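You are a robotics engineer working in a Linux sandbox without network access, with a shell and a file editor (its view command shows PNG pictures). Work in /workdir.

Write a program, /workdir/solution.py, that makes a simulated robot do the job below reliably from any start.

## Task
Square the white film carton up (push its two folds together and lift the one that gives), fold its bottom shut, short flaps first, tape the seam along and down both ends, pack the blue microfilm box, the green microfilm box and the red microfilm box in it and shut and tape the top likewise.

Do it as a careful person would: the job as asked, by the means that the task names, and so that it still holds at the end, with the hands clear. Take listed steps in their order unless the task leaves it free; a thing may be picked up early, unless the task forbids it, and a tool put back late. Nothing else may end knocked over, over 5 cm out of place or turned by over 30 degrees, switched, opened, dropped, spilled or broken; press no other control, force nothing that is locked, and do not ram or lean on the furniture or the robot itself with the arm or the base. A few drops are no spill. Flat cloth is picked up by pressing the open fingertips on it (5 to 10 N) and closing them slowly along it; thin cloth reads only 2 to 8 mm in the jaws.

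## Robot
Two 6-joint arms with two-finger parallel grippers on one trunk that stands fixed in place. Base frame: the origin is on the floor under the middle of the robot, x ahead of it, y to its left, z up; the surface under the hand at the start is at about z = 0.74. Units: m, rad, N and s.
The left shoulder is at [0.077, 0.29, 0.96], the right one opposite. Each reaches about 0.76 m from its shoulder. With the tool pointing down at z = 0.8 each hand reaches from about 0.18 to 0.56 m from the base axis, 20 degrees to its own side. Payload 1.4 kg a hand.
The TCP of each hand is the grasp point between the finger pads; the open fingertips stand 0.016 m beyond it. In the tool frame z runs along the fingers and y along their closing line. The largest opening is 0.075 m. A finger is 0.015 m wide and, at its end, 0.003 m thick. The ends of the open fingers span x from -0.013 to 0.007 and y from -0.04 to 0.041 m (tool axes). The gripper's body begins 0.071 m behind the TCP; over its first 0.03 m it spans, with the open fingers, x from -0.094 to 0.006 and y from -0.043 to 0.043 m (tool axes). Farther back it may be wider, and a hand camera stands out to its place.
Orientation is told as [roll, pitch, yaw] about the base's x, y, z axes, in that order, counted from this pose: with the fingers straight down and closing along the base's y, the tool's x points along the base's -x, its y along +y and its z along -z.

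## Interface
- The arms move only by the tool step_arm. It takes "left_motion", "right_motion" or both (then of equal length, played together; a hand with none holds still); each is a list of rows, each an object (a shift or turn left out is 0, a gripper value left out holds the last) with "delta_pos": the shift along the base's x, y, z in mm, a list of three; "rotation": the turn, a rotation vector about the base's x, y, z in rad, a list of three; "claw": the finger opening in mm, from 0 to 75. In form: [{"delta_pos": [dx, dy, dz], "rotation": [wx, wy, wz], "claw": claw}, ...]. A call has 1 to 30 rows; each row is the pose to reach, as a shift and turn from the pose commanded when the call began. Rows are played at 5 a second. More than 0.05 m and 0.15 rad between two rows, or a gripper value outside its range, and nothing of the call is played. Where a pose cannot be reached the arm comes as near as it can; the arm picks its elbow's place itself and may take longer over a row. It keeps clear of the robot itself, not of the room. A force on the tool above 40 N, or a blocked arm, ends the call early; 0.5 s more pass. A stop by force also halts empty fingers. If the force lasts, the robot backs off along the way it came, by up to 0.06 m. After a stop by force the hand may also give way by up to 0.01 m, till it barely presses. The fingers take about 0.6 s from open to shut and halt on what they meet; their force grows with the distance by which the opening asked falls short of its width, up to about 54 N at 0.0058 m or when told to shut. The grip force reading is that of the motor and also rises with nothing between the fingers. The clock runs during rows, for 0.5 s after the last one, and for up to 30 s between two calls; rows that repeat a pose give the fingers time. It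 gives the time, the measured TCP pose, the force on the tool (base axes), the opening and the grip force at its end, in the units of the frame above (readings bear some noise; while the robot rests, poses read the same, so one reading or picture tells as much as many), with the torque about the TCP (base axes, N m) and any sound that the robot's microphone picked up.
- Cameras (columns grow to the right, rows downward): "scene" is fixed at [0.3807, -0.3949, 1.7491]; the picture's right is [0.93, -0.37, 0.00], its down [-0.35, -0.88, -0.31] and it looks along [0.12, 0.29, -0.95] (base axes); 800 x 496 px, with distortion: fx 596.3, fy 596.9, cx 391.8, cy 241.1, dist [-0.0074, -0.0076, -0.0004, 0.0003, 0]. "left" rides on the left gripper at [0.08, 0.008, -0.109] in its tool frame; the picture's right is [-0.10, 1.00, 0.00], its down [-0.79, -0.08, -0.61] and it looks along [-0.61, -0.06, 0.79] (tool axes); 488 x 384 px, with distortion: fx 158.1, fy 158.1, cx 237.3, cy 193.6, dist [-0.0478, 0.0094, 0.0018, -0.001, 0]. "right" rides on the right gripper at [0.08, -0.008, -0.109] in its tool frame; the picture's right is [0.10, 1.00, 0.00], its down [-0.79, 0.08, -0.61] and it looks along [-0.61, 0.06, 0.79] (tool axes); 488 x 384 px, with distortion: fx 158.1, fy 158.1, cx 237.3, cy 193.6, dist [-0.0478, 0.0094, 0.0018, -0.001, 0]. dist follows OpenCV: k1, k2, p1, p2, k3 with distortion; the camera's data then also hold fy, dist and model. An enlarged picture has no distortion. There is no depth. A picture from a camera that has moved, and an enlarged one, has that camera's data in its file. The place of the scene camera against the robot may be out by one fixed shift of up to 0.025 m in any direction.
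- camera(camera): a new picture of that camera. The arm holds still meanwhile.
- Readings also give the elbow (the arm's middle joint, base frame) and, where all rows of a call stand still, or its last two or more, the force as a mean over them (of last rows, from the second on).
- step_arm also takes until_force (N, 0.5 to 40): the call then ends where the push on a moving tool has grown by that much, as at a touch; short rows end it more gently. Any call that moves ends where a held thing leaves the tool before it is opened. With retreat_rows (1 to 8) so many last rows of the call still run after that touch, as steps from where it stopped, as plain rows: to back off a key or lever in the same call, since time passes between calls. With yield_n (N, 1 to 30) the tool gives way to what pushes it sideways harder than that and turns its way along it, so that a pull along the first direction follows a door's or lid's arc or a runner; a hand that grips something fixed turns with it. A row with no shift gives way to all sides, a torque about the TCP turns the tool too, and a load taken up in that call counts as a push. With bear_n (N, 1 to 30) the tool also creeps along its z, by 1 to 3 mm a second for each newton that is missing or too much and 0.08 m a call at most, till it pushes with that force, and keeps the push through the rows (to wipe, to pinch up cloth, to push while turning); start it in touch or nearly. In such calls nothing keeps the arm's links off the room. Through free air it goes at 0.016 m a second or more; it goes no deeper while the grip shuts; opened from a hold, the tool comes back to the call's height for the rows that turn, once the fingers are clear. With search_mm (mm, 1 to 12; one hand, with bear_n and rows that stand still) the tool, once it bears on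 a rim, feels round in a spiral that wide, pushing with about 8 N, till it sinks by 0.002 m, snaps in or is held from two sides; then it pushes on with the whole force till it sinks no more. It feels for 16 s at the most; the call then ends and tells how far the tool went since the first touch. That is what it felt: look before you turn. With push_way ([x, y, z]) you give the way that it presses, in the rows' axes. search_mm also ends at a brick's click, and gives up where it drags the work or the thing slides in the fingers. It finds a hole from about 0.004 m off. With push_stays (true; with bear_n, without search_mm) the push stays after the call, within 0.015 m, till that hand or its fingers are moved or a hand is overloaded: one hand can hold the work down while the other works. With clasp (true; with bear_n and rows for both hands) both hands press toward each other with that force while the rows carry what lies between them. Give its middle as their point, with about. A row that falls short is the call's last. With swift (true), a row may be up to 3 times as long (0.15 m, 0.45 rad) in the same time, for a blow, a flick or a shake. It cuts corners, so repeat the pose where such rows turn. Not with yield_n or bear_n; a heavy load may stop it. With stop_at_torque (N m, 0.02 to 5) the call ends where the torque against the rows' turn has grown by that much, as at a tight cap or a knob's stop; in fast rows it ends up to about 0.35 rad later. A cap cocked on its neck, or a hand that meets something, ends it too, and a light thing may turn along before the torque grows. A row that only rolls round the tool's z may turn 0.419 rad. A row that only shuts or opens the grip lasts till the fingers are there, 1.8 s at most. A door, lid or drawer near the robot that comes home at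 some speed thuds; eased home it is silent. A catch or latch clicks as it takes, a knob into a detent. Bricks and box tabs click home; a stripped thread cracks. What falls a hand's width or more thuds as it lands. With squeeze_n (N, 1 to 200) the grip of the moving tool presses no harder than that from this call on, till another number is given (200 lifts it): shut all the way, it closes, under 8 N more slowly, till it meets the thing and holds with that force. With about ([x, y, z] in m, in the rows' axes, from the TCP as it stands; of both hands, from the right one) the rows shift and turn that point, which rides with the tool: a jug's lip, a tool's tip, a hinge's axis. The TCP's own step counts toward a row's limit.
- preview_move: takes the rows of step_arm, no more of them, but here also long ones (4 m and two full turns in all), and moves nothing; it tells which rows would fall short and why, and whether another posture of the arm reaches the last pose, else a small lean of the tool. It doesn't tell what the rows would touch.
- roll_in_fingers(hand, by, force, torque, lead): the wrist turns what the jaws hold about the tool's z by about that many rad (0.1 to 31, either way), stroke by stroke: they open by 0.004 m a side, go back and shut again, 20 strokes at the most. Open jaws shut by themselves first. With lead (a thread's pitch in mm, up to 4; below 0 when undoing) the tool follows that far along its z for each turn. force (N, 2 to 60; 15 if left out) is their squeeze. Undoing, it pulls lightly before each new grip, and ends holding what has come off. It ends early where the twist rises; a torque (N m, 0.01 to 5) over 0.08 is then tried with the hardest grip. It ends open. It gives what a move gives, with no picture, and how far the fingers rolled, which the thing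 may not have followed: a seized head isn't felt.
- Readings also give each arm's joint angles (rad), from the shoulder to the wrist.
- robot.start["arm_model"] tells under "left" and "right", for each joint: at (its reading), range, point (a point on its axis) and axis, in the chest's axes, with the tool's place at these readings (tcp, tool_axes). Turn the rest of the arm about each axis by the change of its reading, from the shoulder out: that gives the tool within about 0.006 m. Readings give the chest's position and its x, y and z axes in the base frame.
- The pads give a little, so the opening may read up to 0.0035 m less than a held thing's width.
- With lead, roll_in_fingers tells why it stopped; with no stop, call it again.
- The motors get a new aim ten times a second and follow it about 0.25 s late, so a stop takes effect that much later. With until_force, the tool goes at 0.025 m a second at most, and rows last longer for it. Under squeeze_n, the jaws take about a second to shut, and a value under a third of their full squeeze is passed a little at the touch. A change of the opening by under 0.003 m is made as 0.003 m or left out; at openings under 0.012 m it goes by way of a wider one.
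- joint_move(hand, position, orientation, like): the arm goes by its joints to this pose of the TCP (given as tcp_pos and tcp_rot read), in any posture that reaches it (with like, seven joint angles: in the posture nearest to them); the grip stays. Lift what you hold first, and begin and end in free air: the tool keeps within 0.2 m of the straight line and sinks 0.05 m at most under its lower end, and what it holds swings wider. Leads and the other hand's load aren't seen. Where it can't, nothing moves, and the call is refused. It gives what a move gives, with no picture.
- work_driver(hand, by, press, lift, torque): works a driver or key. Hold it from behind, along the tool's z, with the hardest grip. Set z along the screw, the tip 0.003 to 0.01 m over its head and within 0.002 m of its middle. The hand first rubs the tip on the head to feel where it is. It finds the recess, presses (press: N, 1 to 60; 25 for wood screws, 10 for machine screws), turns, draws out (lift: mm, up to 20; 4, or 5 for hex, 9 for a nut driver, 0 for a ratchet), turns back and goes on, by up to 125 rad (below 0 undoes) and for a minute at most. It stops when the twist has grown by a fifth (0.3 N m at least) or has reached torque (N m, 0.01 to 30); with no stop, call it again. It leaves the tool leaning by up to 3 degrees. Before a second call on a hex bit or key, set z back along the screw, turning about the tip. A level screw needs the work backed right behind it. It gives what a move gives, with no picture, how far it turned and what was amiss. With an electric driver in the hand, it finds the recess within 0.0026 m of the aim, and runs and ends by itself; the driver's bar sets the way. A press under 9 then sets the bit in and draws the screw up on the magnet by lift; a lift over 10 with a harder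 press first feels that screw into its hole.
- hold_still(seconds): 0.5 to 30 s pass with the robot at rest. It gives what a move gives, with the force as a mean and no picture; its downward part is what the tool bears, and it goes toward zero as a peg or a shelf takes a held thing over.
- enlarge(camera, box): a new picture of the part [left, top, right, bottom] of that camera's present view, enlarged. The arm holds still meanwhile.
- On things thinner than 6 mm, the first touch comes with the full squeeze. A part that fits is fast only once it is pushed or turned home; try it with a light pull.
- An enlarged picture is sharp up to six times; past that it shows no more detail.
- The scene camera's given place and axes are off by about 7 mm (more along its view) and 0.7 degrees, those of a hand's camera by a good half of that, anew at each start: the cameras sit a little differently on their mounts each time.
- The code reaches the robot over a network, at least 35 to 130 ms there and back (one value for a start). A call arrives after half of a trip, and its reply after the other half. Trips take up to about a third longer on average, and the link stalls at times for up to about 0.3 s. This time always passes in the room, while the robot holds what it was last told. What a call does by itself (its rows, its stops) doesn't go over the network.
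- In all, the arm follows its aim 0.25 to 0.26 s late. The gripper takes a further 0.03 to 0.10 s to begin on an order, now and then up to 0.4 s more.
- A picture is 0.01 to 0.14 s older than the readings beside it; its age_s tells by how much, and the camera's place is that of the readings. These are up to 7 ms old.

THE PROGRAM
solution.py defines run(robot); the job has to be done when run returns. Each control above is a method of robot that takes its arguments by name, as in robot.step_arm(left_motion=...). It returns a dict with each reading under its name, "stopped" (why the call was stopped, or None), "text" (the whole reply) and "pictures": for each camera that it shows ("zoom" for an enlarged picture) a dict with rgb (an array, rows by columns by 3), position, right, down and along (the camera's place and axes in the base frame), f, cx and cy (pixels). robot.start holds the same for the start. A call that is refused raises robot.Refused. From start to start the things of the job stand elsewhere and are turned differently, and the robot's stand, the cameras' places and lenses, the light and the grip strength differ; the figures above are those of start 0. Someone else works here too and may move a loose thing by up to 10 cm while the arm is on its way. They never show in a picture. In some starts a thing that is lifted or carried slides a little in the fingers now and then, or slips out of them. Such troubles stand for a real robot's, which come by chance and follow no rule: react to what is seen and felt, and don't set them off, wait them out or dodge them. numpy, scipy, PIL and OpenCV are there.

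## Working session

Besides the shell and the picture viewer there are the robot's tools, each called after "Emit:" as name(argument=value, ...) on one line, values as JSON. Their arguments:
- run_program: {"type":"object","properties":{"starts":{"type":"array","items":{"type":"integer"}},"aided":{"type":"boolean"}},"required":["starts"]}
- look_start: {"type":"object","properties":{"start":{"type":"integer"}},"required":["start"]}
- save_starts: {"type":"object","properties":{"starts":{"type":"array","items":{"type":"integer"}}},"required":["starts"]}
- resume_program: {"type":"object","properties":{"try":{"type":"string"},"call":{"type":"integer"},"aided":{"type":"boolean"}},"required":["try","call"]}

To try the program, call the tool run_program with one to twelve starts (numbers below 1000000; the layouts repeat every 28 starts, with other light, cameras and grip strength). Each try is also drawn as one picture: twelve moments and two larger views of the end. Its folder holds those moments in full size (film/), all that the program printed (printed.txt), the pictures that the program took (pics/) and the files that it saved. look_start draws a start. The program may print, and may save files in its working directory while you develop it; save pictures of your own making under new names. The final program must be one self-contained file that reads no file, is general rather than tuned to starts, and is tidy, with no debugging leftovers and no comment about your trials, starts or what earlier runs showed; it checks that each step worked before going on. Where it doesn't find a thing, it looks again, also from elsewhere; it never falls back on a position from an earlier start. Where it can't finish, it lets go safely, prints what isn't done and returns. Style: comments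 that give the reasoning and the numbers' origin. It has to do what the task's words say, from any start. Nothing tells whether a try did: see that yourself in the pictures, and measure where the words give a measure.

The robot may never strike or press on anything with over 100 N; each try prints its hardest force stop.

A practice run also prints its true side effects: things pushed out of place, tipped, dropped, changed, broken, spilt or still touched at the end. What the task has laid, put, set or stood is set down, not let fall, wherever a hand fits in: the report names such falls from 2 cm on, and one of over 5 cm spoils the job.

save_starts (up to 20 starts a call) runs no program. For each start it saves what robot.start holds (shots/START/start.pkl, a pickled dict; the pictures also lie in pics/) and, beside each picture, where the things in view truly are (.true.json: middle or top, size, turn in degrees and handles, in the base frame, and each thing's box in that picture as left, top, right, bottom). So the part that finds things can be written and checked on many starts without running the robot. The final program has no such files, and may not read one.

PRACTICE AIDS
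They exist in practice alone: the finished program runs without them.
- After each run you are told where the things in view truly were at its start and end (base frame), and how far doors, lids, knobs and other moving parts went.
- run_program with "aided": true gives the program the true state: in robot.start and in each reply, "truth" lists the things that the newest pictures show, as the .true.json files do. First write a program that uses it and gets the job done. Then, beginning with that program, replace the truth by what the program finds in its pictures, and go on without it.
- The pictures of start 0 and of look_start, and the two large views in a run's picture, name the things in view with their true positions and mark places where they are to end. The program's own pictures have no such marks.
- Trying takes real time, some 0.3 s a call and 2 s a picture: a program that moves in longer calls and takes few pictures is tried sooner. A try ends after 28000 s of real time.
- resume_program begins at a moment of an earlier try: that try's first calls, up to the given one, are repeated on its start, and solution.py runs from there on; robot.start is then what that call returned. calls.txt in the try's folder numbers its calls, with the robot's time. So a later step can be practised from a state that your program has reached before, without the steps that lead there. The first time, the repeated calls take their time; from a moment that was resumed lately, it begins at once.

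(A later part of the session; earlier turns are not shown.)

```bash
cd /workdir && cat p/50_carry.py p/55_tape.py
```

```text
# ---------------------------------------------------------------- taking and setting down

HOVER = 0.065                              # from here the hand's camera shows the whole thing between the fingers
# Grips in the order of preference. Far things are only reached with a leaning or tilted hand.
GUN_GRIPS = [gun_grip(flip, x, lean, side + tilt) for x in (-0.07, -0.055, -0.1, -0.125) for tilt in (0, 10, -10, 20, -20, 30, -30)
             for lean in (0, 15, -15, 30, -30, 45) for flip in (-1, 1) for side in (0, 180)]
GUN_GRIPS = [grip for grip in GUN_GRIPS if Room({"head": HEAD}).gaps(moved_balls(grip, gripper_balls(JAWS_OPEN)))[0] > 0.003]
TAPING_GRIP = gun_grip(1, -0.05)           # near the roll, so that the roller's lever on the wrist is short
TURNING_GRIP = -0.125                      # so near the handle's end that this swings through between the fingers
TURNING_PLACE = flat_pose(0.55, -0.49, rad(155), TABLE + GUN_HALF[2])      # of that grip; the best for the arm's joints
# For packing, the hand is straight and set toward the camera's side, which must pass outside the near flap.
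PACKING_GRIPS = [box_grip(flip, 0.018 * flip, 0, tilt) for tilt in (0, 12, -12) for flip in (1, -1)]
BOX_GRIPS = [box_grip(flip, x, lean, tilt, 0.02) for tilt in (0, 10, -10, 20, -20, 30, -30, 40, -40)
             for lean in (0, 20, -20, 40, -40, 60, -60) for x in (0, -0.022, 0.022) for flip in (1, -1)]


def settled(grip):
    """Jaws that shut askew on a light thing roll it square to them, about its length."""
    return pose(grip[:3, 3], rot(EX, -math.atan(grip[2, 1] / grip[1, 1])) @ grip[:3, :3])


class Carrier(Eyes):
    """Takes loose things and sets them down."""

    def __init__(self, robot):
        super().__init__(robot)
        self.held = {}                     # hand: name, grip and where the thing was taken from
        self.home = {}                     # where each thing was first taken from

    def fits(self, name, T, grip, room, least):
        """Whether the open hand can come down to this grip on the thing at T, and lift it."""
        poses = [T @ grip, backed(T @ grip, HOVER), raised(T @ grip, 0.035)]
        return self.clearance(KINDS[name].hand, poses, gripper_balls(JAWS_OPEN), room, 0.08) > least

    def take(self, name, choose):
        """Grip a thing as choose(pose) says and lift it a little. The hand's camera has the last word on
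        where it is, as it may have been moved while the arm was on its way."""
        kind = KINDS[name]
        hand = kind.hand
        for _ in range(6):
            if name not in self.loose:
                self.find(name)
            before = self.loose[name]
            grip = choose(before)
            self.travel(hand, backed(before @ grip, HOVER), JAWS_OPEN, margin=0.02)
            seen = self.spot(name, hand, before)
            log("    take", name, xy_yaw(before), seen is not None and xy_yaw(seen))  #D
            if seen is None:
                del self.loose[name]
                continue
            shift, turn = apart(before, seen)
            if shift > 0.035 or turn > rad(20):
                self.loose[name] = seen
                continue
            T = self.loose[name] = between(before, seen, 0.9 if name == "gun" else 0.6)
            if not all(self.arm[hand].ik(P) is not None for P in (T @ grip, raised(T @ grip, 0.034))):
                continue
            self.move(hand, [backed(T @ grip, HOVER - 0.015), T @ grip], step=0.012, turn=0.06, rest=1)
            self.jaws(hand, 0.0, squeeze_n=kind.squeeze)
            self.wait(0.5)
            log("    width", self.width(hand))  #D
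            if not -0.006 < self.width(hand) - kind.width < 0.016:
                self.jaws(hand, JAWS_OPEN)
                self.move(hand, backed(T @ grip, HOVER), step=0.02)
                continue
            self.held[hand] = name, settled(grip), self.loose.pop(name)
            self.home.setdefault(name, T)
            self.carry(hand, settled(grip), kind.balls, kind.weight, kind.middle)
            self.move(hand, self.pushing(hand, raised(T @ grip, 0.03)), step=0.01, rest=2)
            self.check_grip(hand)
            return
        raise Failed("the %s could not be gripped" % kind.title)

    def check_grip(self, hand):
        kind = KINDS[self.held[hand][0]]
        if self.width(hand) < kind.width - 0.008:
            raise Failed("the %s has slipped out of the fingers" % kind.title)

    def lower(self, hand, T):
        """Bring the hand down to 3 mm below T, so that what it holds rests before the jaws open. That lands
        sooner if it has slid in the fingers; 12 N is more than the joints' friction shows."""
        for height in (0.015, 0.009, 0.003, -0.003):
            self.move(hand, self.pushing(hand, raised(T, height)), step=0.008, rest=1)
            if self.reply[hand + "_ft_force"][2] > 12:
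                return raised(T, height + 0.003)
        return T

    def set_down(self, hand, T):
        """Stand what the hand holds at T, and see that it stays there."""
        name, grip, _ = self.held[hand]
        self.travel(hand, raised(T @ grip, 0.03), margin=0.02, step=0.03)
        self.check_grip(hand)
        landed = self.lower(hand, T @ grip)
        log("    landed", (landed - T @ grip)[2, 3], self.reply[hand + "_ft_force"])  #D
        self.release(hand)
        self.move(hand, landed, JAWS_OPEN, rest=3)
        self.loose[name] = T
        self.move(hand, backed(T @ grip, HOVER), step=0.02)
        seen = self.spot(name, hand, T)
        log("    set", name, xy_yaw(T), seen is not None and xy_yaw(seen))  #D
        if seen is None or apart(seen, T)[0] > 0.025 or apart(seen, T)[1] > rad(15):
            self.find(name)

    def release(self, hand):
        del self.held[hand]
        self.carry(hand)

    def shift(self, name, grips, choices):
        """Move a thing to a place from the first of these lists that a grip can bring it to."""
        chosen = []

        def choose(T):
            chosen[:] = self.plan_shift(name, T, grips, choices)[1:]
            if not chosen:
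                del self.loose[name]       # so that it is looked for afresh
                raise Failed("no grip reaches the " + KINDS[name].title)
            return chosen[0]

        self.take(name, choose)
        self.set_down(KINDS[name].hand, chosen[1])

    def plan_shift(self, name, T, grips, choices):
        """The least gap that the hand keeps, a grip and a place; nothing if no grip serves."""
        room = self.room([name])
        for least in KINDS[name].gaps:
            fitting = [grip for grip in grips if self.fits(name, T, grip, room, least)]
            for grip, place in ((grip, place) for places in choices for grip in fitting for place in places):
                if self.fits(name, place, settled(grip), room, least):
                    return least, grip, place
        return ()

    def free(self, name, places, gap):
        """Those of the places at which the thing keeps this gap to all others."""
        room = self.room([name, "table", "stand"])
        return [T for T in places if room.gaps(moved_balls(T, KINDS[name].balls)).min() > gap]

    def bring_gun(self, *choices):
        """Lay the gun at a place from the first of these lists that can be reached. After a fall it may lie
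        any way round, and the wrist can't turn it right round at once; then it is laid down in between."""
        for _ in range(7):
            if "gun" not in self.loose:
                self.find("gun")
            T = self.loose["gun"]
            side = UPSIDE_DOWN if T[2, 2] < 0 else np.eye(4)
            goals = [[TURNING_PLACE @ side @ pose([-TURNING_GRIP, -HANDLE_Y, 0])]] if T[2, 2] < 0 else list(choices)
            if not any(close_to(T, goal, 0.018, 8) for places in goals for goal in places):
                stops = [flat_pose(0.46, -0.53, yaw_of(goals[0][0]) + rad(turn), T[2, 3]) @ side
                         for turn in (0, 40, -40, 80, -80, 120, -120, 160, -160)]
                self.shift("gun", GUN_GRIPS, goals + [[S] for S in self.free("gun", stops, 0.015)
                                                      if not close_to(S, T, 0.03, 20)])
            elif T[2, 2] > 0:
                return
            else:
                self.turn_gun_over()
        raise Failed("the tape gun does not stay where it is laid")

    def turn_gun_over(self):
        """Raise the handle till the gun hangs from it, swing the roller past the vertical, and lay the gun
        down on its other side. All the while it pivots between the pads."""
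        tilt = 180 * (self.loose["gun"][2, 2] < 0)
        self.take("gun", lambda T: gun_grip(1, TURNING_GRIP, -22, tilt))
        _, grip, T = self.held["right"]
        plane = flat_pose(*app(T, (TURNING_GRIP, HANDLE_Y, 0))[:2], yaw_of(T), T[2, 3])
        length = GUN_HALF[0] - TURNING_GRIP

        def tool(along, up, lean):
            return backed(plane @ pose([along, 0, up], rot(EY, -rad(lean)) @ axes(-EZ, EX)), -0.008)

        self.carry("right")
        # Held with 15 N it hangs within 10 degrees of the vertical; the full grip bears it 35 degrees out.
        self.move("right", tool(0, length, -40), 0.0, step=0.012, rest=3, squeeze_n=15)
        self.view(); self.view("right")  #D
        self.jaws("right", 0.0, squeeze_n=200)
        self.move("right", tool(0, length, -75), turn=0.05, rest=2)
        self.view(); self.view("right")  #D
        self.check_grip("right")
        self.move("right", [tool(0.8 * length * (math.sin(a) - math.sin(rad(25))),
                                 length * math.cos(a) - GUN_HALF[2] * (1 - math.sin(a)), np.interp(a, rad([25, 90]), [-75, -15]))
                            for a in rad(np.linspace(25, 90, 8))], step=0.01, turn=0.05, rest=2)
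        self.release("right")
        self.jaws("right", JAWS_OPEN)
        self.move("right", backed(self.aim["right"], HOVER), step=0.02)
        self.find("gun")


# ---------------------------------------------------------------- taping

ROLLER_FORCE = 6                           # N; the tape takes from about 3 N on
IN_HAND = app(inv(TAPING_GRIP), ROLLER)
# The tape is heard to come off the roll once every 20 mm: that makes 3 times for a tail and 12 for the seam.
TAIL, SEAM = 3, 12


class Taper:
    """Leads the gun's roller over the shut carton. Points are y, z and the gun's lean, in the frame of the
    carton's top; `out` is the normal of a face. At the end of its long lever the roller is up to 10 mm
    from where it is read, so the faces are felt for, and the way along them is counted by ear."""

    def __init__(self, hands, top):
        self.hands, self.top = hands, top
        self.offset = 0.004 * EX           # where the roller is read, less where it truly is; it sags toward the robot
        self.rips = 0

    def tool(self, point, shift=0.0):
        return self.top @ moved(gun_at(*point), self.offset + shift) @ TAPING_GRIP

    def aim(self, point, out=EZ, lift=0.0, force=0.0):
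        return self.hands.pushing("right", self.tool(point, out * lift), -force * self.top[:3, :3] @ out, IN_HAND)

    def height(self, point, out):
        """How far the roller stands off the face, as that is thought to lie."""
        return np.dot(out, app(inv(self.top) @ self.hands.at("right"), IN_HAND) - self.offset - (0, *point[:2]))

    def lead(self, *aims):
        self.hands.move("right", list(aims), step=0.005, turn=0.05, rest=1)
        self.hands.check_grip("right")
        if "snap" in self.hands.heard and self.rips < TAIL:        # it had caught on the other seam's tail
            self.rips = 0
        self.rips += "rip" in self.hands.heard
        log("      roller", (1e3 * (app(inv(self.top) @ self.hands.at("right"), IN_HAND) - self.offset)).round(), (1e3 * self.offset).round(), self.hands.heard, dev_roller(self) if self.hands.heard and self.rips % 3 == 0 else "")  #D

    def feel(self, point, out, start=0.016):
        """Come down on a face till the roller stays behind its aim. In free air it trails by 4 mm at most."""
        for lift in np.arange(start, -0.035, -0.005):
            self.lead(self.aim(point, out, lift))
            height = self.height(point, out)
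            if height > lift + 0.007:
                self.offset += out * height
                log("    felt", dev_roller(self))  #D
                return
        raise Failed("the roller does not meet the carton")

    def press(self, point, out):
        """Roll on to a point. False if the roller has gone over an edge."""
        self.lead(self.aim(point, out, 0, ROLLER_FORCE))
        if self.height(point, out) < -0.006 and abs(point[0]) > 0.08 and point[1] > -0.025:
            return False
        self.offset += out * self.height(point, out)
        return True

    def lay(self, points, out, total):
        """Roll through the points, less than 20 mm apart, till the tape has been heard so often in all.
        Returns the point reached."""
        k = last = 0
        shifts = [0.012, -0.024, 0.034, -0.044]
        while k < len(points) and self.rips < total:
            before = self.rips
            if not self.press(points[k], out):
                if k > 1 or not shifts:
                    break
                # It has slipped off backward, so it is set down again a little farther on.
                self.lead(self.aim(points[0], out, 0.012))
                self.offset += 0.007 * unit([0, *np.subtract(points[1], points[0])[:2]])
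                self.lead(self.aim(points[0], out, 0.012), self.aim(points[0], out))
                k, shifts = -1, shifts[:-1]
            elif self.rips > before:
                last = k
            elif math.dist(points[k][:2], points[last][:2]) > 0.038:
                if not shifts:
                    break
                # The tape only takes within 13 mm of the seam: go back, and try to one side, then the other.
                self.lead(self.aim(points[k], out), self.aim(points[k], out, 0.012))
                self.offset[0] += shifts.pop(0)
                self.lead(self.aim(points[last], out, 0.012), self.aim(points[last], out))
                k = last - 1
            k += 1
        if self.rips < total:
            raise Failed("the tape has not taken all along")
        return points[min(max(k, 1), len(points)) - 1]
```

```bash
cd /workdir && sed -n 1,300p p/60_job.py
```

```text
# ---------------------------------------------------------------- the job

BENCH_Y = -0.16         # the carton is taped here, where the right hand can lead the gun round both ends
PACK_Y = 0.09           # and packed here, where the left hand reaches straight down into all of it
SLOTS = (-0.062, 0, 0.062)     # along the carton: room for a finger between boxes, and for the gripper at the ends
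CARTON_WEIGHT = 1.2
CLEAR_Y = 0.27          # while it is squared, the carton leans out to y = 0.245


class Job(Carrier):
    def __init__(self, robot):
        super().__init__(robot)
        self.packed = []
        self.levels = 3 * CARD, 0.0        # of the flat carton and of the table, as the fingertips feel them

    def flat_place(self):
        """Flat, the carton is 0.286 m deep; that fits between the table's edge and the leaflet."""
        return flat_pose(max(0.445, self.front + 0.15), BENCH_Y, 0, TABLE)

    def standing_place(self):
        """A turn of 3 degrees keeps both arms away from their joints' stops while folding and taping."""
        return flat_pose(max(0.43, self.front + 0.1), BENCH_Y, rad(3), TABLE)

    def packing_place(self):
        return flat_pose(max(0.39, self.front + 0.1), PACK_Y, 0, TABLE)

    def survey(self):
        if not self.calibrated:
            self.calibrate()
        view = self.view()
        self.read_table(view)
        seen = {colour: spot_box(view, colour) for colour in COLOURS}
        self.loose = {colour: T for colour, T in seen.items() if T is not None}
        self.find_carton()
        for name in KINDS:
            if name not in self.loose:
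                self.find(name)

    def park_gun(self):
        """Lay the gun out of the right arm's way, and turned so that it can be taken for taping."""
        self.bring_gun(self.free("gun", [flat_pose(max(0.36, self.front + 0.06), y, rad(yaw), TABLE + GUN_HALF[2])
                                         for y in (-0.67, -0.65, -0.63) for yaw in (30, 40)], 0.015))

    def park_boxes(self):
        """Stand the boxes where they leave room for the work, and can be taken from straight above."""
        carton = Carton(self.packing_place(), True, lower=SHUT)
        # A straight hand reaches 0.55 m out; a deep stand leaves just room for three boxes in a row.
        first = max(self.front + 0.028, 0.28)
        xs = np.arange(first, 0.551, min(0.085, (0.55 - first) / 2))
        row = [flat_pose(x, y, rad(yaw), TABLE + BOX[2]) for between_them in (0, 0.02, 0.04, 0.06)
               for y in (0.35, 0.33, 0.4, 0.45) for x in xs + between_them for yaw in (90, 270)]

        def parked(colour, T):
            later = Room({**{name: box for name, box in self.obstacles().items()
                             if not name.startswith((colour, "carton"))}, **carton.plates()})
            corners = block(T, BOX)
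            return (corners[:, 1].min() > CLEAR_Y and corners[:, 1].max() < self.left_edge + 0.01
                    and any(self.fits(colour, T, grip, later, 0.004) for grip in PACKING_GRIPS))

        for _ in range(6):
            for colour in COLOURS:
                if colour not in self.packed and colour not in self.loose:
                    self.find(colour)
            waiting = [c for c in COLOURS if c not in self.packed and not parked(c, self.loose[c])]
            if not waiting:
                return
            plans = []
            for colour in waiting:
                places = [T for T in self.free(colour, row, 0.03) if parked(colour, T)]
                if plan := self.plan_shift(colour, self.loose[colour], BOX_GRIPS, [places]):
                    plans.append((plan[0], self.loose[colour][1, 3], colour, places))
            if not plans:
                del self.loose[waiting[0]]
                raise Failed("no grip reaches the %s box" % waiting[0])
            _, _, colour, places = max(plans)      # the one with the most room round it, and of those the leftmost
            self.shift(colour, BOX_GRIPS, [places])
        raise Failed("the boxes are still in the way")

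    def drag(self):
        """Slide the flat carton to the bench under a fingertip of each hand."""
        goal = self.flat_place()
        for _ in range(4):
            self.look()
            start = self.carton.place
            shift, turn = apart(start, goal)
            if shift < 0.022 and turn < rad(6):
                return

            def tip(hand, place, height, force=0.0):
                point = app(place, [-0.03, spots[hand], height])
                out = (point - self.arm[hand].point[0]) * [1, 1, 0]
                lean = np.interp(np.linalg.norm(out), [0.4, 0.56, 0.6], [0, rad(22), rad(28)])
                T = tip_pose(point, axes(unit(out) * math.sin(lean) - EZ * math.cos(lean), -out))
                return self.pushing(hand, T, -force * EZ)

            # If the left hand can't reach it yet, the right one begins alone, on the carton's middle.
            spots = {"left": 0.07, "right": -0.2}
            if math.dist(app(start, [-0.03, 0.07, 0])[:2], self.arm["left"].point[0, :2]) > 0.6:
                spots = {"right": -WIDE}
            for hand in spots:
                self.travel(hand, tip(hand, start, 0.05), 0.0)
            self.check_carton()
            self.go(**{h: tip(h, start, 0.012) for h in spots}, step=0.01)
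            self.go(**{h: tip(h, start, 0.004, 5) for h in spots}, step=0.004, rest=2)
            ends = {h: goal @ inv(start) @ self.at(h) for h in spots}
            self.go(**{h: [tip(h, between(start, goal, f), 0.004, 5) for f in np.linspace(0.1, 1, 10)] for h in spots},
                    step=0.012, rest=2)
            self.catch_up(ends)
            self.carton.place = goal
            self.go(**{h: raised(self.at(h), 0.04) for h in spots}, step=0.01)
        raise Failed("the flat carton does not follow the fingers")

    def look(self):
        view = self.find_carton()
        self.check_boxes(view)
        return view

    def square(self):
        """The left fingertip holds the lower layer by the ledge where its long flap sticks out, 4 mm
        beyond the short flap above. The right one pushes the right fold toward the left one and, as it
        gives, lifts it along its arc. A crease only keeps 90 degrees after a bend to 135 held for 25 s."""
        if abs(self.carton.square - 90) <= 10:
            return
        if self.carton.square == FLAT:
            self.drag()
        place = self.carton.place

        def left(x, z):
            return place @ tip_pose([x, 0, z], leaning(1, 10, 28))

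        def right(point, angle=0):
            tilt = np.interp(angle, [0, 50, 90, 170], [0.25, 0.6, 0.7, 0.4])
            pitch = np.interp(angle, [90, 130], [0.4, 0.2])        # its camera has to pass the left wrist
            return place @ tip_pose(point, rot(EX, tilt) @ rot(EY, -pitch) @ DOWN, (0, 0.003, 0.016))

        def arc(angle, r=0.155):
            way = rot(EX, -rad(angle))
            return right([0, -LONG, 0.003] + way @ [0, -r, -np.interp(angle, [0, 20], [-low, 0.004])], angle)

        self.travel("left", left(-0.11 if self.carton.square == FLAT else -0.165, 0.04), 0.0)
        self.travel("right", right([0, -0.308, 0.04]), 0.0)
        self.check_carton()
        if self.carton.square == FLAT:
            # The fingertips are not quite where they are read, so both feel for their level first.
            self.go(left(-0.11, 0.022), right([0, -0.308, 0.014]), step=0.01)
            self.go(left(-0.11, 0), right([0, -0.308, -0.008]), step=0.004, rest=1)
            self.levels = app(self.at("left"), TIP)[2] - TABLE, app(self.at("right"), (0, 0.003, 0.016))[2] - TABLE
            log("    levels", *self.levels)  #D
            self.move("left", left(-0.11, self.levels[0] + 0.01), step=0.01)
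        top, low = self.levels
        self.move("left", [left(-0.165, top + 0.01), left(-0.165, top - 0.004)], step=0.01)
        self.move("left", left(-0.134, top - 0.004), step=0.004)
        self.go(left(-0.132, top - 0.02), right([0, -0.303, low + 0.002]), step=0.004)
        self.maybe = [replace(self.carton, square=angle) for angle in (90, 80, 100, 65, 45, 25, FLAT)]
        self.move("right", [arc(angle) for angle in (*range(0, 20, 2), *range(20, 136, 5))], step=0.01)
        self.wait(25)
        self.move("right", [arc(angle) for angle in range(130, 74, -5)] + [arc(65, 0.2)])
        self.move("left", [left(-0.15, top + 0.03), left(-0.19, top + 0.06)], step=0.015)
        self.carton.square = 90.0
        self.withdraw("left")
        self.look()
        if abs(self.carton.square - 90) > 10:
            raise Failed("the carton has not stayed square")

    def stand_up(self, goal):
        """Raise the lying carton by its upper long flap, so that the end that faced the robot points up.
        That is mostly a roll of the wrist. Its far lower edge slides toward the robot meanwhile."""
        if self.carton.standing:
            return
        after = replace(self.carton, place=goal, standing=True, square=90.0)
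        depth = after.middle()[2, 3] - TABLE
        start = self.carton.place @ pose([depth, -2 * WIDE * math.cos(rad(self.carton.square)), 0])

        def grip(angle, slant):
            edge = between(start, goal @ pose(-(WIDE + CARD) * EX), np.interp(angle, [10, 65], [0, 1]))
            middle = edge @ pose(EZ * np.interp(angle, [0, 10, 70, 90], [0, 0.008, 0.008, 0]), rot(EY, rad(angle - 90)))
            # The wrist's pitch ends short of the lying flap's level, so at first it bends that a little.
            return middle @ pose([WIDE + CARD, 0, depth]) @ edge_grip(slant, np.interp(angle, [0, 45], [22, 0]))

        def way(slant):
            poses = [grip(angle, slant) for angle in range(0, 91, 5)]
            return [moved(poses[0], -0.04 * start[:3, 0])] + poses + [moved(poses[-1], [0, 0.03, 0.035])]

        poses = max(map(way, range(55, 81, 5)), key=lambda poses: min(map(self.arm["left"].slack, poses)))
        self.withdraw("right")
        self.travel("left", poses[0], 0.055, margin=0.015)
        self.check_carton()
        self.move("left", poses[1], step=0.01)
        self.grip_flaps("left")
        self.maybe = [after, replace(self.carton, place=moved(self.carton.place, -0.1 * EX))]
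        self.move("left", [self.pushing("left", T, CARTON_WEIGHT / 2 * EZ) for T in poses[2:-2]] + [poses[-2]],
                  step=0.012, turn=0.045, rest=2)
        self.jaws("left", 0.024)
        self.move("left", poses[-1], step=0.012)
        self.carton = after
        self.look()
        if not self.carton.standing:
            raise Failed("the carton has fallen back")

    def carry_carton(self, goal):
        """Set the standing carton at goal, by its two open short flaps."""
        weight = CARTON_WEIGHT + sum(KINDS[colour].weight for colour in self.packed)

        def grips(carton, lift=0.0):
            return [self.pushing(h, raised(carton.middle() @ flap_grip(SIDE[h]), lift),
                                 (lift > 0) * weight / 2 * EZ, (0, 0, 0)) for h in HANDS]

        for _ in range(3):
            shift, turn = apart(self.carton.place, goal)
            if shift < 0.018 and turn < rad(4):
                return
            before, after = self.carton, replace(self.carton, place=goal)
            for hand, T in zip(HANDS, grips(before)):
                self.travel(hand, backed(T, 0.055), 0.055, margin=0.015)
            self.check_carton()
            self.go(*grips(before), step=0.012)
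            self.grip_flaps(*HANDS)
            self.go(*map(list, zip(grips(before, 0.01), grips(after, 0.01))), step=0.012, turn=0.05, rest=1)
            self.go(*grips(after), step=0.005, rest=1)
            self.go(claw=dict.fromkeys(HANDS, 0.03), rest=3)
            self.go(*[backed(self.aim[h], 0.055) for h in HANDS], step=0.02)
            self.carton = after
            self.look()
        raise Failed("the carton does not stay where it is set down")

    def grip_flaps(self, *hands):
        self.go(claw=dict.fromkeys(hands, 0.0), rest=2, squeeze_n=30)
        self.wait(0.5)
        self.check_flaps(*hands)

    def check_flaps(self, *hands):
        """A flap reads 3 mm in the jaws; less if it has slid out, more if it has jammed and prises them open."""
        log("    flap", *[self.width(h) for h in hands])  #D
        if not all(0.0012 < self.width(h) < 0.006 for h in hands):
            raise Failed("a flap is not squarely between the fingers")

    def push_over(self):
        """Push the taped carton to the middle of the table, with two spread fingertips on its right end."""
        def tips(place, gap):
            return place @ tip_pose([0, -LONG - CARD - gap, 0.15], leaning(-1, 40, 20))

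        start = self.carton.place
        goal = flat_pose(start[0, 3], 0, 0, TABLE)
        if start[1, 3] > -0.025:
            return
        self.travel("right", tips(start, 0.035), JAWS_OPEN, margin=0.018)
        self.check_carton()
        self.move("right", [tips(start, 0.004), tips(goal, 0.002)], step=0.008, rest=1)
        self.move("right", tips(goal, 0.035), step=0.015)
        self.carton.place = goal
        self.look()

    def lay_down(self):
        """Lay the carton on its far side, so that its open flaps face the robot. With those under it there
        is nothing to grip, so it is clasped between two fingertips on its end walls. They are set off its
        centre of mass, so that it swings most of the way round when lifted; lowering it about its far
        edge does the rest."""
        if not self.carton.standing:
            return
        self.push_over()
        carton, goal = self.carton, flat_pose(max(0.51, self.front + 0.155), 0, 0, TABLE)
        pivot = np.array([-0.068, 0, 0.15])
        span = 2 * (LONG + CARD)

        def tips(axle, turn, press=0.0, lift=0.0, back=0.0):
            # The wrists have only just the range for this slant, and less of it farther apart.
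            return [self.pushing(h, axle @ pose(SIDE[h] * (span / 2 + back) * EY) @ clasp(SIDE[h], 77 - 150 * back, turn),
                                 lift * EZ - SIDE[h] * press * axle[:3, 1]) for h in HANDS]

        def carry(axles, turn, step):
            self.go(*map(list, zip(*[tips(axle, turn, 10, CARTON_WEIGHT / 2) for axle in axles])), step=step, rest=2)

        axle = carton.place @ pose(pivot)
        for hand, T in zip(HANDS, tips(axle, -30, back=0.026)):
            self.travel(hand, T, 0.0, margin=0.015)
        self.check_carton()
        self.go(*tips(axle, -30), step=0.008)
        # The fingertips are not quite where they are read, so the carton itself tells their distance.
        for _ in range(2):
            self.go(*tips(axle, -30, 10), step=0.005, rest=2)
            left, right = (app(inv(axle) @ self.at(h), (0.005, 0, 0.016)) for h in HANDS)
            span = left[1] - right[1]
            log("    span", span, left, right, self.reply["left_ft_force"], self.reply["right_ft_force"])  #D
            if abs(span - 2 * (LONG + CARD)) > 0.022:
                raise Failed("the fingertips have not met the carton's end walls")
        arm = pivot - (WIDE + CARD) * EX
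        arc = [goal @ pose(rot(EY, rad(angle)) @ arm - (WALL + FLAP) * EX) for angle in np.linspace(66, 90, 5)]
        height = np.linalg.norm(arm) + 0.016
        after = Carton(goal, upper=carton.lower, lower=carton.upper)
        self.maybe = [after, replace(carton, place=goal)]
        carry([pose(app(carton.place, [pivot[0] + 0.05, 0, height]), goal[:3, :3])], 10, 0.008)
        carry([moved(arc[0], [-0.01, 0, TABLE + height - arc[0][2, 3]])], 10, 0.012)
        self.wait(1)
        self.view()  #D
        carry(arc, 10, 0.008)
        self.go(*tips(arc[-1], 10, back=0.004), step=0.006)
        self.go(*tips(arc[-1], 0, back=0.026), step=0.012)
        self.carton = after
```

```bash
cd /workdir && sed -n 301,600p p/60_job.py
```

```text
        self.look()
        if self.carton.standing:
            raise Failed("the carton has not turned over")

    def crease(self, most):
        """Fold both short flaps in at once, so that the pushes cancel. Held down for a while, they spring
        back only halfway. Between slippery fingertips the open tube would fold up flat again, so the pads
        do the first part; from there on the flaps themselves keep it square."""
        def tips(shape, *angles):
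            return [[self.carton.top() @ shape(SIDE[h], angle) for angle in angles] for h in HANDS]

        if self.carton.upper[1] < 20:
            for hand, (T,) in zip(HANDS, tips(fork, -16)):
                self.travel(hand, backed(T, 0.06), FORK, margin=0.015)
            self.check_carton()
            self.go(*tips(fork, -16, *range(-5, 56, 5)), step=0.012)
            self.wait(8)
            self.view()  #D
            self.go(*tips(fork, *range(50, 14, -5)))
            self.go(*[backed(self.aim[h], 0.055) for h in HANDS], step=0.02)
            self.carton.upper = (0, 25, 0, 25)
            self.look()
        for hand, (T,) in zip(HANDS, tips(creaser, 0)):
            self.travel(hand, T, 0.0, margin=0.015)
        self.check_carton()
        self.go(*tips(creaser, *np.linspace(10, most, 12)))
        self.wait(12)
        self.go(*tips(creaser, *np.linspace(most, 45, 7)))
        self.go(*[raised(T, 0.05) for T, in tips(creaser, 40)])
        self.carton.upper = (0, 52, 0, 52)

    def close(self):
        """Shut the upper flaps, the short ones first. The left hand stays on them till they are taped."""
        if self.carton.upper == OPEN:
            self.carry_carton(self.standing_place())
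        if self.carton.upper[1] < 50:
            self.crease(108 if self.carton.lower == OPEN else 100)        # with boxes inside they go no deeper
        self.look()
        top = self.carton.top()
        if not self.carton.taped:
            self.fold_far_flap(top)
            if self.carton.upper[0] < 20:
                self.crease_near_flap(top)
        self.hold_lid(top)

    def check_down(self, hand, top):
        """The fingertips are as low as the lid only if the flap under them is shut."""
        tip = app(inv(top) @ self.at(hand), TIP)
        log("    down", hand, tip)  #D
        if not -0.008 < tip[2] < CARD + 0.008:
            raise Failed("a long flap is not shut")

    def swing(self, top, side, first, last):
        """Fold the long flap that the left jaws hold from one angle to another."""
        self.move("left", [top @ long_grip(side, angle) for angle in np.linspace(first, last, abs(last - first) // 5 + 1)[1:]])
        self.check_flaps("left")

    def fold_far_flap(self, top):
        """The left hand folds it over the short flaps, and the right one takes over and keeps it down.
        It jams on the edge of a short flap that is still 10 mm up, so at first these are held down."""
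        near, _, far, _ = self.carton.upper
        self.travel("left", top @ backed(long_grip(1, far), 0.06), 0.042, margin=0.018)
        if far < 35:
            self.travel("right", top @ presser(0.08), 0.0, margin=0.015)
        self.check_carton()
        if far < 35:
            self.move("right", self.pushing("right", top @ presser(-0.003), -4.5 * EZ), step=0.01, rest=1)
        self.move("left", top @ long_grip(1, far), step=0.01)
        self.grip_flaps("left")
        if far < 35:
            self.swing(top, 1, far, 25)
            self.swing(top, 1, 25, 45)
            self.move("right", top @ presser(0.09), step=0.02)
        self.swing(top, 1, 45, 75)
        self.carton.upper = (near, 90, 73, 90)
        # Any steeper, the flap's spring would drive the carton out from under the fingertips.
        self.travel("right", top @ anchor(73, 0.025), 0.0, margin=0.012)
        self.move("right", self.pushing("right", top @ anchor(73), -6 * EZ), step=0.008, rest=1)
        self.jaws("left", 0.012)
        self.go(raised(top @ backed(long_grip(1, 73), 0.06), 0.004), self.pushing("right", top @ anchor(78), -8 * EZ),
                step=0.01)
        self.move("right", self.pushing("right", top @ anchor(90), -14 * EZ), step=0.006, rest=2)
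        self.carton.upper = (near, 90, 90, 90)
        self.check_down("right", top)

    def crease_near_flap(self, top):
        """A fingertip can't fold a fresh long flap: it would shove the carton round instead."""
        self.travel("left", top @ backed(long_grip(-1, 0), 0.06), 0.042, margin=0.012)
        self.move("left", top @ long_grip(-1, 0), step=0.01)
        self.grip_flaps("left")
        self.swing(top, -1, 0, 75)
        self.wait(6)
        self.swing(top, -1, 75, 45)
        self.jaws("left", 0.016)
        self.move("left", top @ backed(long_grip(-1, 45), 0.06), step=0.012)
        self.carton.upper = (SPRUNG, 90, 90, 90)

    def hold_lid(self, top):
        """One left fingertip folds the near flap down, which takes 5 N; the other lands on the far one."""
        if self.carton.taped:
            self.travel("left", top @ holder(90, 0.03), STRADDLE, margin=0.012)
            way = [(90, 0), (90, 12)]
        else:
            self.travel("left", raised(top @ holder(25), 0.03), STRADDLE, margin=0.012)
            way = [(25, 0), (36, 2), *((angle, 4.5) for angle in range(45, 91, 5)), (90, 12)]
        self.move("left", [self.pushing("left", top @ holder(angle), -force * top[:3, :3] @ on_flap(-EX, 0, angle, 0)[2])
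                           for angle, force in way], step=0.008, rest=2)
        self.check_down("left", top)
        self.bear("left", -15 * EZ)
        self.carton.upper = SHUT
        if not self.carton.taped:
            self.let_up("right")
            self.bear("left", -15 * EZ)
        self.find_carton(enough=0.15)          # the left arm may hide most of it
        self.check_down("left", self.carton.top())

    def tape(self):
        """Lead the gun's roller up the right end wall, along the seam and down the left end wall."""
        self.park_gun()
        if "left" not in self.pressing:
            self.close()
        self.take("gun", lambda T: TAPING_GRIP)
        park, top = self.held["right"][2], self.carton.top()
        gun = Taper(self, top)
        wall, lid = LONG + CARD + ROLLER_R, CARD + ROLLER_R
        points = [(-wall, z, -20) for z in np.arange(-0.05, 0.04, 0.006)]
        self.travel("right", gun.tool(points[0], -0.04 * EY), margin=0.02, step=0.03)
        self.check_carton()
        gun.feel(points[0], -EY)
        felt = gun.offset[1]                   # pressing bends the arm, so the light touch tells more
        end = gun.lay(points, -EY, TAIL)
        # The flaps' cut edges would catch the roller, so it is lifted round the corners.
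        gun.lead(gun.aim(end, -EY, 0.004))
        # The tail is last heard 8 mm under the edge; if it was later, the gun has slid down in the fingers.
        gun.offset[1:] = felt, max(end[1] + 0.008, 0)
        points = [(y, lid, 15) for y in np.arange(-0.11, -0.05, 0.006)]
        gun.lead(gun.aim((-wall - 0.004, lid + 0.014, -10)), gun.aim(points[0], EZ, 0.016))
        gun.feel(points[0], EZ, start=0.006)
        end = gun.lay(points, EZ, TAIL + 2)
        # The tape now holds the flaps, and the left hand gets out of the way.
        self.carton.taped = True
        self.let_up("left")
        self.withdraw("left", 0.0)
        ys = [*np.arange(end[0] + 0.01, 0.07, 0.01), *np.arange(0.075, 0.14, 0.005)]
        end = gun.lay([(y, lid, np.interp(y, [-0.03, 0.07], [15, 80])) for y in ys], EZ, TAIL + SEAM)
        gun.offset[1] += end[0] - (LONG - 0.01)
        points = [(wall, z, 95) for z in np.arange(-0.006, -0.076, -0.008)]
        gun.lead(gun.aim((LONG - 0.01, lid + 0.012, 85)), gun.aim((wall + 0.016, lid + 0.008, 90)), gun.aim(points[0], EY, 0.016))
        # The carton would slide away from the roller on its end wall, so the left hand comes back on the lid.
        self.travel("left", top @ steadier(0.025), margin=0.015)
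        self.move("left", [top @ steadier(), self.pushing("left", top @ steadier(), -10 * EZ)], step=0.006, rest=1)
        self.check_down("left", top)
        self.bear("left", -14 * EZ)
        gun.feel(points[0], EY, start=0.01)
        z = gun.lay(points, EY, 2 * TAIL + SEAM)[1] - 0.004
        # The tape parts at the blade as the gun is carried off.
        gun.lead(gun.aim((wall, z, 95), EY, 0, ROLLER_FORCE), gun.aim((wall + 0.004, z, 95)), gun.aim((wall + 0.03, z + 0.01, 92)))
        self.let_up("left")
        self.withdraw("left")
        self.set_down("right", park)
        view = self.look()
        seam = view.px(app(self.carton.top(), [(0, y, CARD) for y in np.linspace(-0.11, 0.11, 23)])).astype(int)
        covered = grown(view.colour["orange"], 3)[seam[:, 1], seam[:, 0]].mean()
        log("    covered", covered)  #D
        if covered < 0.85:
            raise Failed("the tape does not cover the seam")

    def pack(self):
        """Stand the boxes side by side across the carton. High up the arm only reaches with a leaning
        hand, and only the carton's left end; so each box goes in there and straightens on the way down."""
        for colour, y in zip(COLOURS, SLOTS):
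            if colour in self.packed:
                continue
            self.carry_carton(self.packing_place())

            def choose(T):
                room = self.room([colour])
                return max(PACKING_GRIPS, key=lambda grip: self.fits(colour, T, grip, room, 0.004))

            def over(y, height):
                T = self.carton.place @ flat_pose(-0.016, y, np.pi * (grip[0, 0] > 0), 2 * CARD + BOX[2]) @ grip
                lean = np.interp(height, [0.02, 0.22], [0, rad(28)])
                return pose(T[:3, 3] + EZ * height, rot(self.carton.place[:3, 1], -lean) @ T[:3, :3])

            self.take(colour, choose)
            grip = self.held["left"][1]
            self.travel("left", over(SLOTS[-1], 0.225), margin=0.016, step=0.03)
            self.check_carton()
            self.check_grip("left")
            way = [over(SLOTS[-1], height) for height in np.linspace(0.205, 0.025, 10)] + [over(y, 0.02)]
            self.move("left", [self.pushing("left", T) for T in way], step=0.012)
            self.lower("left", over(y, 0.001))
            log("    in", app(inv(over(y, 0)), self.at("left")[:3, 3]), self.reply["left_ft_force"])  #D
            self.check_grip("left")
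            if apart(self.at("left"), over(y, 0))[0] > 0.018:
                raise Failed("the %s box does not go down into the carton" % colour)
            self.release("left")
            self.jaws("left", 0.052)
            self.packed.append(colour)
            self.move("left", [over(y, 0.045), over(SLOTS[-1], 0.06), over(SLOTS[-1], 0.15)], step=0.02)
        self.look()

    def return_gun(self):
        """A tilted hand can take the gun from farther than it can lay it flat; then it comes as near as it can."""
        if "gun" in self.home:
            home = self.home["gun"]
            nearer = unit((self.arm["right"].point[0] - home[:3, 3]) * [1, 1, 0])

            def near(shift, turn):
                return [moved(home, nearer * shift) @ flat_pose(0, 0, rad(side * turn)) for side in (-1, 1)]

            self.bring_gun([home] + near(0.008, 6), near(0.015, 15), near(0.03, 20))
        for hand in HANDS:
            self.withdraw(hand)

    def steps(self):
        return [("finding the things", self.survey),
                ("moving the tape gun aside", self.park_gun),
                ("moving the boxes aside", self.park_boxes),
                ("squaring the carton", self.square),
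                ("standing it bottom up", lambda: self.stand_up(self.standing_place())),
                ("folding the bottom shut", self.close),
                ("taping the bottom", self.tape),
                ("laying the carton on its side", self.lay_down),
                ("standing it upright", lambda: self.stand_up(self.packing_place())),
                ("packing the boxes", self.pack),
                ("folding the top shut", self.close),
                ("taping the top", self.tape),
                ("putting the tape gun back", self.return_gun)]

    def free_hand(self, hand):
        """Take a hand off whatever it touches, and set down what it still holds."""
        if hand in self.held and self.width(hand) < KINDS[self.held[hand][0]].width - 0.008:
            self.release(hand)
        if hand in self.pressing:
            self.let_up(hand)
        elif self.gap(hand, "") < 0.015:
            self.move(hand, self.pushing(hand, self.at(hand)), step=0.01)
            if hand not in self.held:
                self.jaws(hand, min(self.width(hand) + 0.02, JAWS_OPEN))
            self.back_off(hand)

    def let_go(self, keep_lid=False):
        """After a mishap: free both hands and bring them out of the way. The left one may stay on the lid."""
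        hands = [h for h in HANDS if not (keep_lid and h in self.pressing and not self.carton.taped)]
        for hand in hands:
            with suppress(Exception):
                self.free_hand(hand)
        if "left" in hands and self.carton is not None and self.carton.upper[2] > SPRUNG and not self.carton.taped:
            self.carton.upper = (min(self.carton.upper[0], SPRUNG), 87, SPRUNG, 87)
        for hand in 2 * hands:                 # one arm may be in the other's way the first time
            with suppress(Exception):
                if hand in self.held:
                    self.set_down(hand, self.held[hand][2])
                self.withdraw(hand)

    def attempt(self, name, step):
        """Do a step; after a mishap let go, look again and go on from what is there, up to four times."""
        for count in range(4):
            try:
                if count:
                    self.let_go(keep_lid=count == 1)
                    if self.calibrated:
                        self.look()
                if step not in (self.survey, self.park_gun, self.return_gun) and "left" not in self.pressing:
                    self.park_boxes()
                step()
                return True
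            except Exception as trouble:       # whatever it is, the hands must not be left where they are
                print("Trouble with %s: %s." % (name, trouble))
                isinstance(trouble, Failed) or log(traceback.format_exc())  #D
                log("    TROUBLE", name, trouble)  #D
                self.view()  #D
        return False


def run(robot):
    job = Job(robot)
    steps = job.steps()
    for k, (name, step) in enumerate(steps):
        if not job.attempt(name, step):
            job.let_go()
            if step != job.return_gun:
                with suppress(Exception):
                    job.return_gun()
                    steps.pop()
            print("Not done: %s." % "; ".join(name for name, _ in steps[k:]))
            return
    print("The carton is packed, shut and taped.")
```

```bash
cd /workdir && cp -r p p_bak100 && cat ed.py && awk 'length>120 && !/#D$/ {print FILENAME": "FNR": "$0}' p/*.py; cat d/spy.py | head -120
```

```text
def sub(f,a,b):
    import glob
    f=glob.glob('/workdir/p/%s*'%f)[0] if len(f)==2 else f
    s=open(f).read(); assert a in s,(f,a); open(f,'w').write(s.replace(a,b))
def between(f,a,b,new):
    import glob
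    f=glob.glob('/workdir/p/%s*'%f)[0] if len(f)==2 else f
    s=open(f).read(); i=s.index(a); j=s.index(b,i) if b else len(s); open(f,'w').write(s[:i]+new+s[j:])
p/20_hands.py: 118:         short = re.findall(r"(\w+) hand out of reach.*?row (\d+).*?short by ([\d.]+) m and ([\d.]+)", self.reply["text"])
p/20_hands.py: 123:             share = np.dot(lack, (17, 1)) / (np.dot(apart(before, self.told[h]), (17, 1)) + 1e-6)  # told in mm and degrees
p/30_things.py: 92: KINDS = {colour: Kind(colour + " box", "left", BOX_LOOKOUTS, [(np.eye(4), BOX)], BOX_BALLS, 0.04, (0.012, 0.003), 20, 1.5)
p/30_things.py: 94: KINDS["gun"] = Kind("tape gun", "right", GUN_LOOKOUTS, [HEAD, HANDLE], GUN_BALLS, 0.022, (0.003,), 200, 4.3, (0.02, 0, 0))
p/35_view.py: 58:             tint = np.median(sample[np.abs(sample[:, 0] - np.percentile(sample[:, 0], 75)) < 0.2], 0)      # the bluer part
p/40_eyes.py: 8:              (UPSIDE_DOWN, np.array([(x, y, -0.027) for x, y in ((0.146, -0.055), (0.07, 0.02), (-0.04, 0.02), (-0.04, -0.036))]),
p/40_eyes.py: 47:         terms = [(body, placed([block(np.eye(4), BOX)])), (np.where(label, 1.5, -1.0).astype(np.float32) - body, labels)]
p/40_eyes.py: 184:         outline = app(self.carton.place @ pose(-WIDE * EY), [p * SHEET for p in np.mgrid[-1:2, -1:2, :1].T[0].reshape(-1, 3)])
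p/40_eyes.py: 203:             chosen.append(max(found, key=lambda q: np.linalg.norm((q - chosen) * [2, 1.5, 1.5, 1, 1, 0.7], axis=1).min()))
p/50_carry.py: 7: GUN_GRIPS = [gun_grip(flip, x, lean, side + tilt) for x in (-0.07, -0.055, -0.1, -0.125) for tilt in (0, 10, -10, 20, -20, 30, -30)
p/50_carry.py: 9: GUN_GRIPS = [grip for grip in GUN_GRIPS if Room({"head": HEAD}).gaps(moved_balls(grip, gripper_balls(JAWS_OPEN)))[0] > 0.003]
p/50_carry.py: 180:                                  length * math.cos(a) - GUN_HALF[2] * (1 - math.sin(a)), np.interp(a, rad([25, 90]), [-75, -15]))
p/60_job.py: 269:             return [self.pushing(h, axle @ pose(SIDE[h] * (span / 2 + back) * EY) @ clasp(SIDE[h], 77 - 150 * back, turn),
p/60_job.py: 355:         self.move("left", [top @ long_grip(side, angle) for angle in np.linspace(first, last, abs(last - first) // 5 + 1)[1:]])
p/60_job.py: 406:         self.move("left", [self.pushing("left", top @ holder(angle), -force * top[:3, :3] @ on_flap(-EX, 0, angle, 0)[2])
p/60_job.py: 448:         gun.lead(gun.aim((LONG - 0.01, lid + 0.012, 85)), gun.aim((wall + 0.016, lid + 0.008, 90)), gun.aim(points[0], EY, 0.016))
p/60_job.py: 457:         gun.lead(gun.aim((wall, z, 95), EY, 0, ROLLER_FORCE), gun.aim((wall + 0.004, z, 95)), gun.aim((wall + 0.03, z + 0.01, 92)))


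# ================================================================ development harness (not part of the final file)
import builtins, pickle, base64, zlib, traceback, time as _time
np.set_printoptions(precision=3, suppress=True, linewidth=220)
_log = open('log.txt', 'w')
def log(*a): builtins.print(*a, file=_log, flush=True)
class Spy:
    def __init__(s, robot):
        s.r = robot; s.Refused = robot.Refused; s.start = robot.start; s.truth = {}; s.tag = ''; s.f = open('calls.pkl', 'wb'); s.job = None; s.t = robot.start['time_s']
        s.note('start', {}, robot.start)
        pickle.dump({**{k: v for k, v in robot.start.items() if k not in ('pictures', 'text', 'truth')}, 'pictures': {'scene': {'position': robot.start['pictures']['scene']['position']}}}, open('start.pk', 'wb'))
    def note(s, name, kw, r):
        s.t = r.get('time_s', s.t)
        for t in r.get('truth', []): s.truth[t['name'].replace('white film ', '')] = t
        q = {k: v for k, v in r.items() if k not in ('pictures', 'text')}
        q['pictures'] = {c: {k: v for k, v in p.items() if k != 'rgb'} for c, p in r.get('pictures', {}).items()}
        b = s.job.snapshot() if s.job is not None and name in ('camera', 'enlarge') else None
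        pickle.dump(dict(name=name, kw={k: v for k, v in kw.items() if 'motion' not in k}, t=s.t, reply=q, tag=s.tag, belief=b), s.f); s.f.flush()
        for l in r.get('text', '').split('\n'):
            if 'reach' in l or 'short' in l: log('      %.1f' % s.t, l[:400])
            if 'heard' in l: log('      %.1f' % s.t, l[:100])
        if r.get('stopped'): log('      %.1f STOP' % s.t, r['stopped'][:150])
    def dev_gun(s, G, top):
        t = s.truth.get('red tape gun')
        if t: log('    gun true-believed', app(inv(top), t['centre']) - app(inv(top), G[:3, 3]), t)
    def __getattr__(s, name):
        def f(**kw):
            r = getattr(s.r, name)(**kw); s.note(name, kw, r); return r
        return f
def snapshot(job):
    def plain(v): return ('Carton', vars(v).copy()) if isinstance(v, Carton) else v
    return pickle.dumps({k: plain(v) for k, v in vars(job).items() if k not in ('robot', 'arm', 'model', 'reply', 'maybe') and not k.startswith('_')} | {'zeros': {h: job.model[h].at - job.arm[h].at for h in HANDS}})
def restore(job, blob):
    for k, v in pickle.loads(blob).items(): setattr(job, k, Carton(**v[1]) if isinstance(v, tuple) and len(v) == 2 and isinstance(v[0], str) and v[0] == 'Carton' else v)
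    for h in HANDS: job.arm[h].at = job.model[h].at - job.zeros[h]
    del job.zeros
    if getattr(job, 'gun_home', None) is not None: job.home['gun'] = job.gun_home
Hands.snapshot = snapshot
def dev_roller(g):
    r = g.hands.robot
    if not OPT.get('true'): return ''
    r.camera(camera='scene'); T = r.truth; t = T['red tape gun']; I = T['carton inside']
    C = flat_pose(*I['top'][:2], wrap(rad(I['yaw'] + 90), np.pi), g.top[2, 3])
    G = g.hands.at('right') @ inv(TAPING_GRIP)
    x = unit(app(inv(G), t['centre']) - app(inv(G), t['handles'][0])); h = unit([0.0905, 0.017, 0])
    R = cv2.Rodrigues(np.cross(h, x))[0]
    return 'TRUE %s carton %s %.0f' % ((1e3 * app(inv(C), t['centre'] + G[:3, :3] @ R @ ROLLER)).round(), (1e3 * (inv(g.top) @ C)[:2, 3]).round(), np.degrees(yaw_of(inv(g.top) @ C)))
def dev_calibration(job, S, x):
    fix, sheet, z, m = S.unpack(x); o, t = S.misfits(x); eye = S.scene.T[:3, 3]
    log('    eye', (1e3 * (app(fix, eye) - eye)).round(), np.degrees(rotvec(fix[:3, :3])).round(1), 'rim', round(np.median(np.abs(np.concatenate(o))), 2), sum((np.abs(a) < 1.5).sum() for a in o))
    for h in HANDS: log('    ', h, np.degrees(z[h]).round(1), (1e3 * m[h][:3, 3]).round(), 'tips', [round(float(np.hypot(*a)), 1) for (at, _), a in zip(S.tips, t) if at[0] == h])
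```

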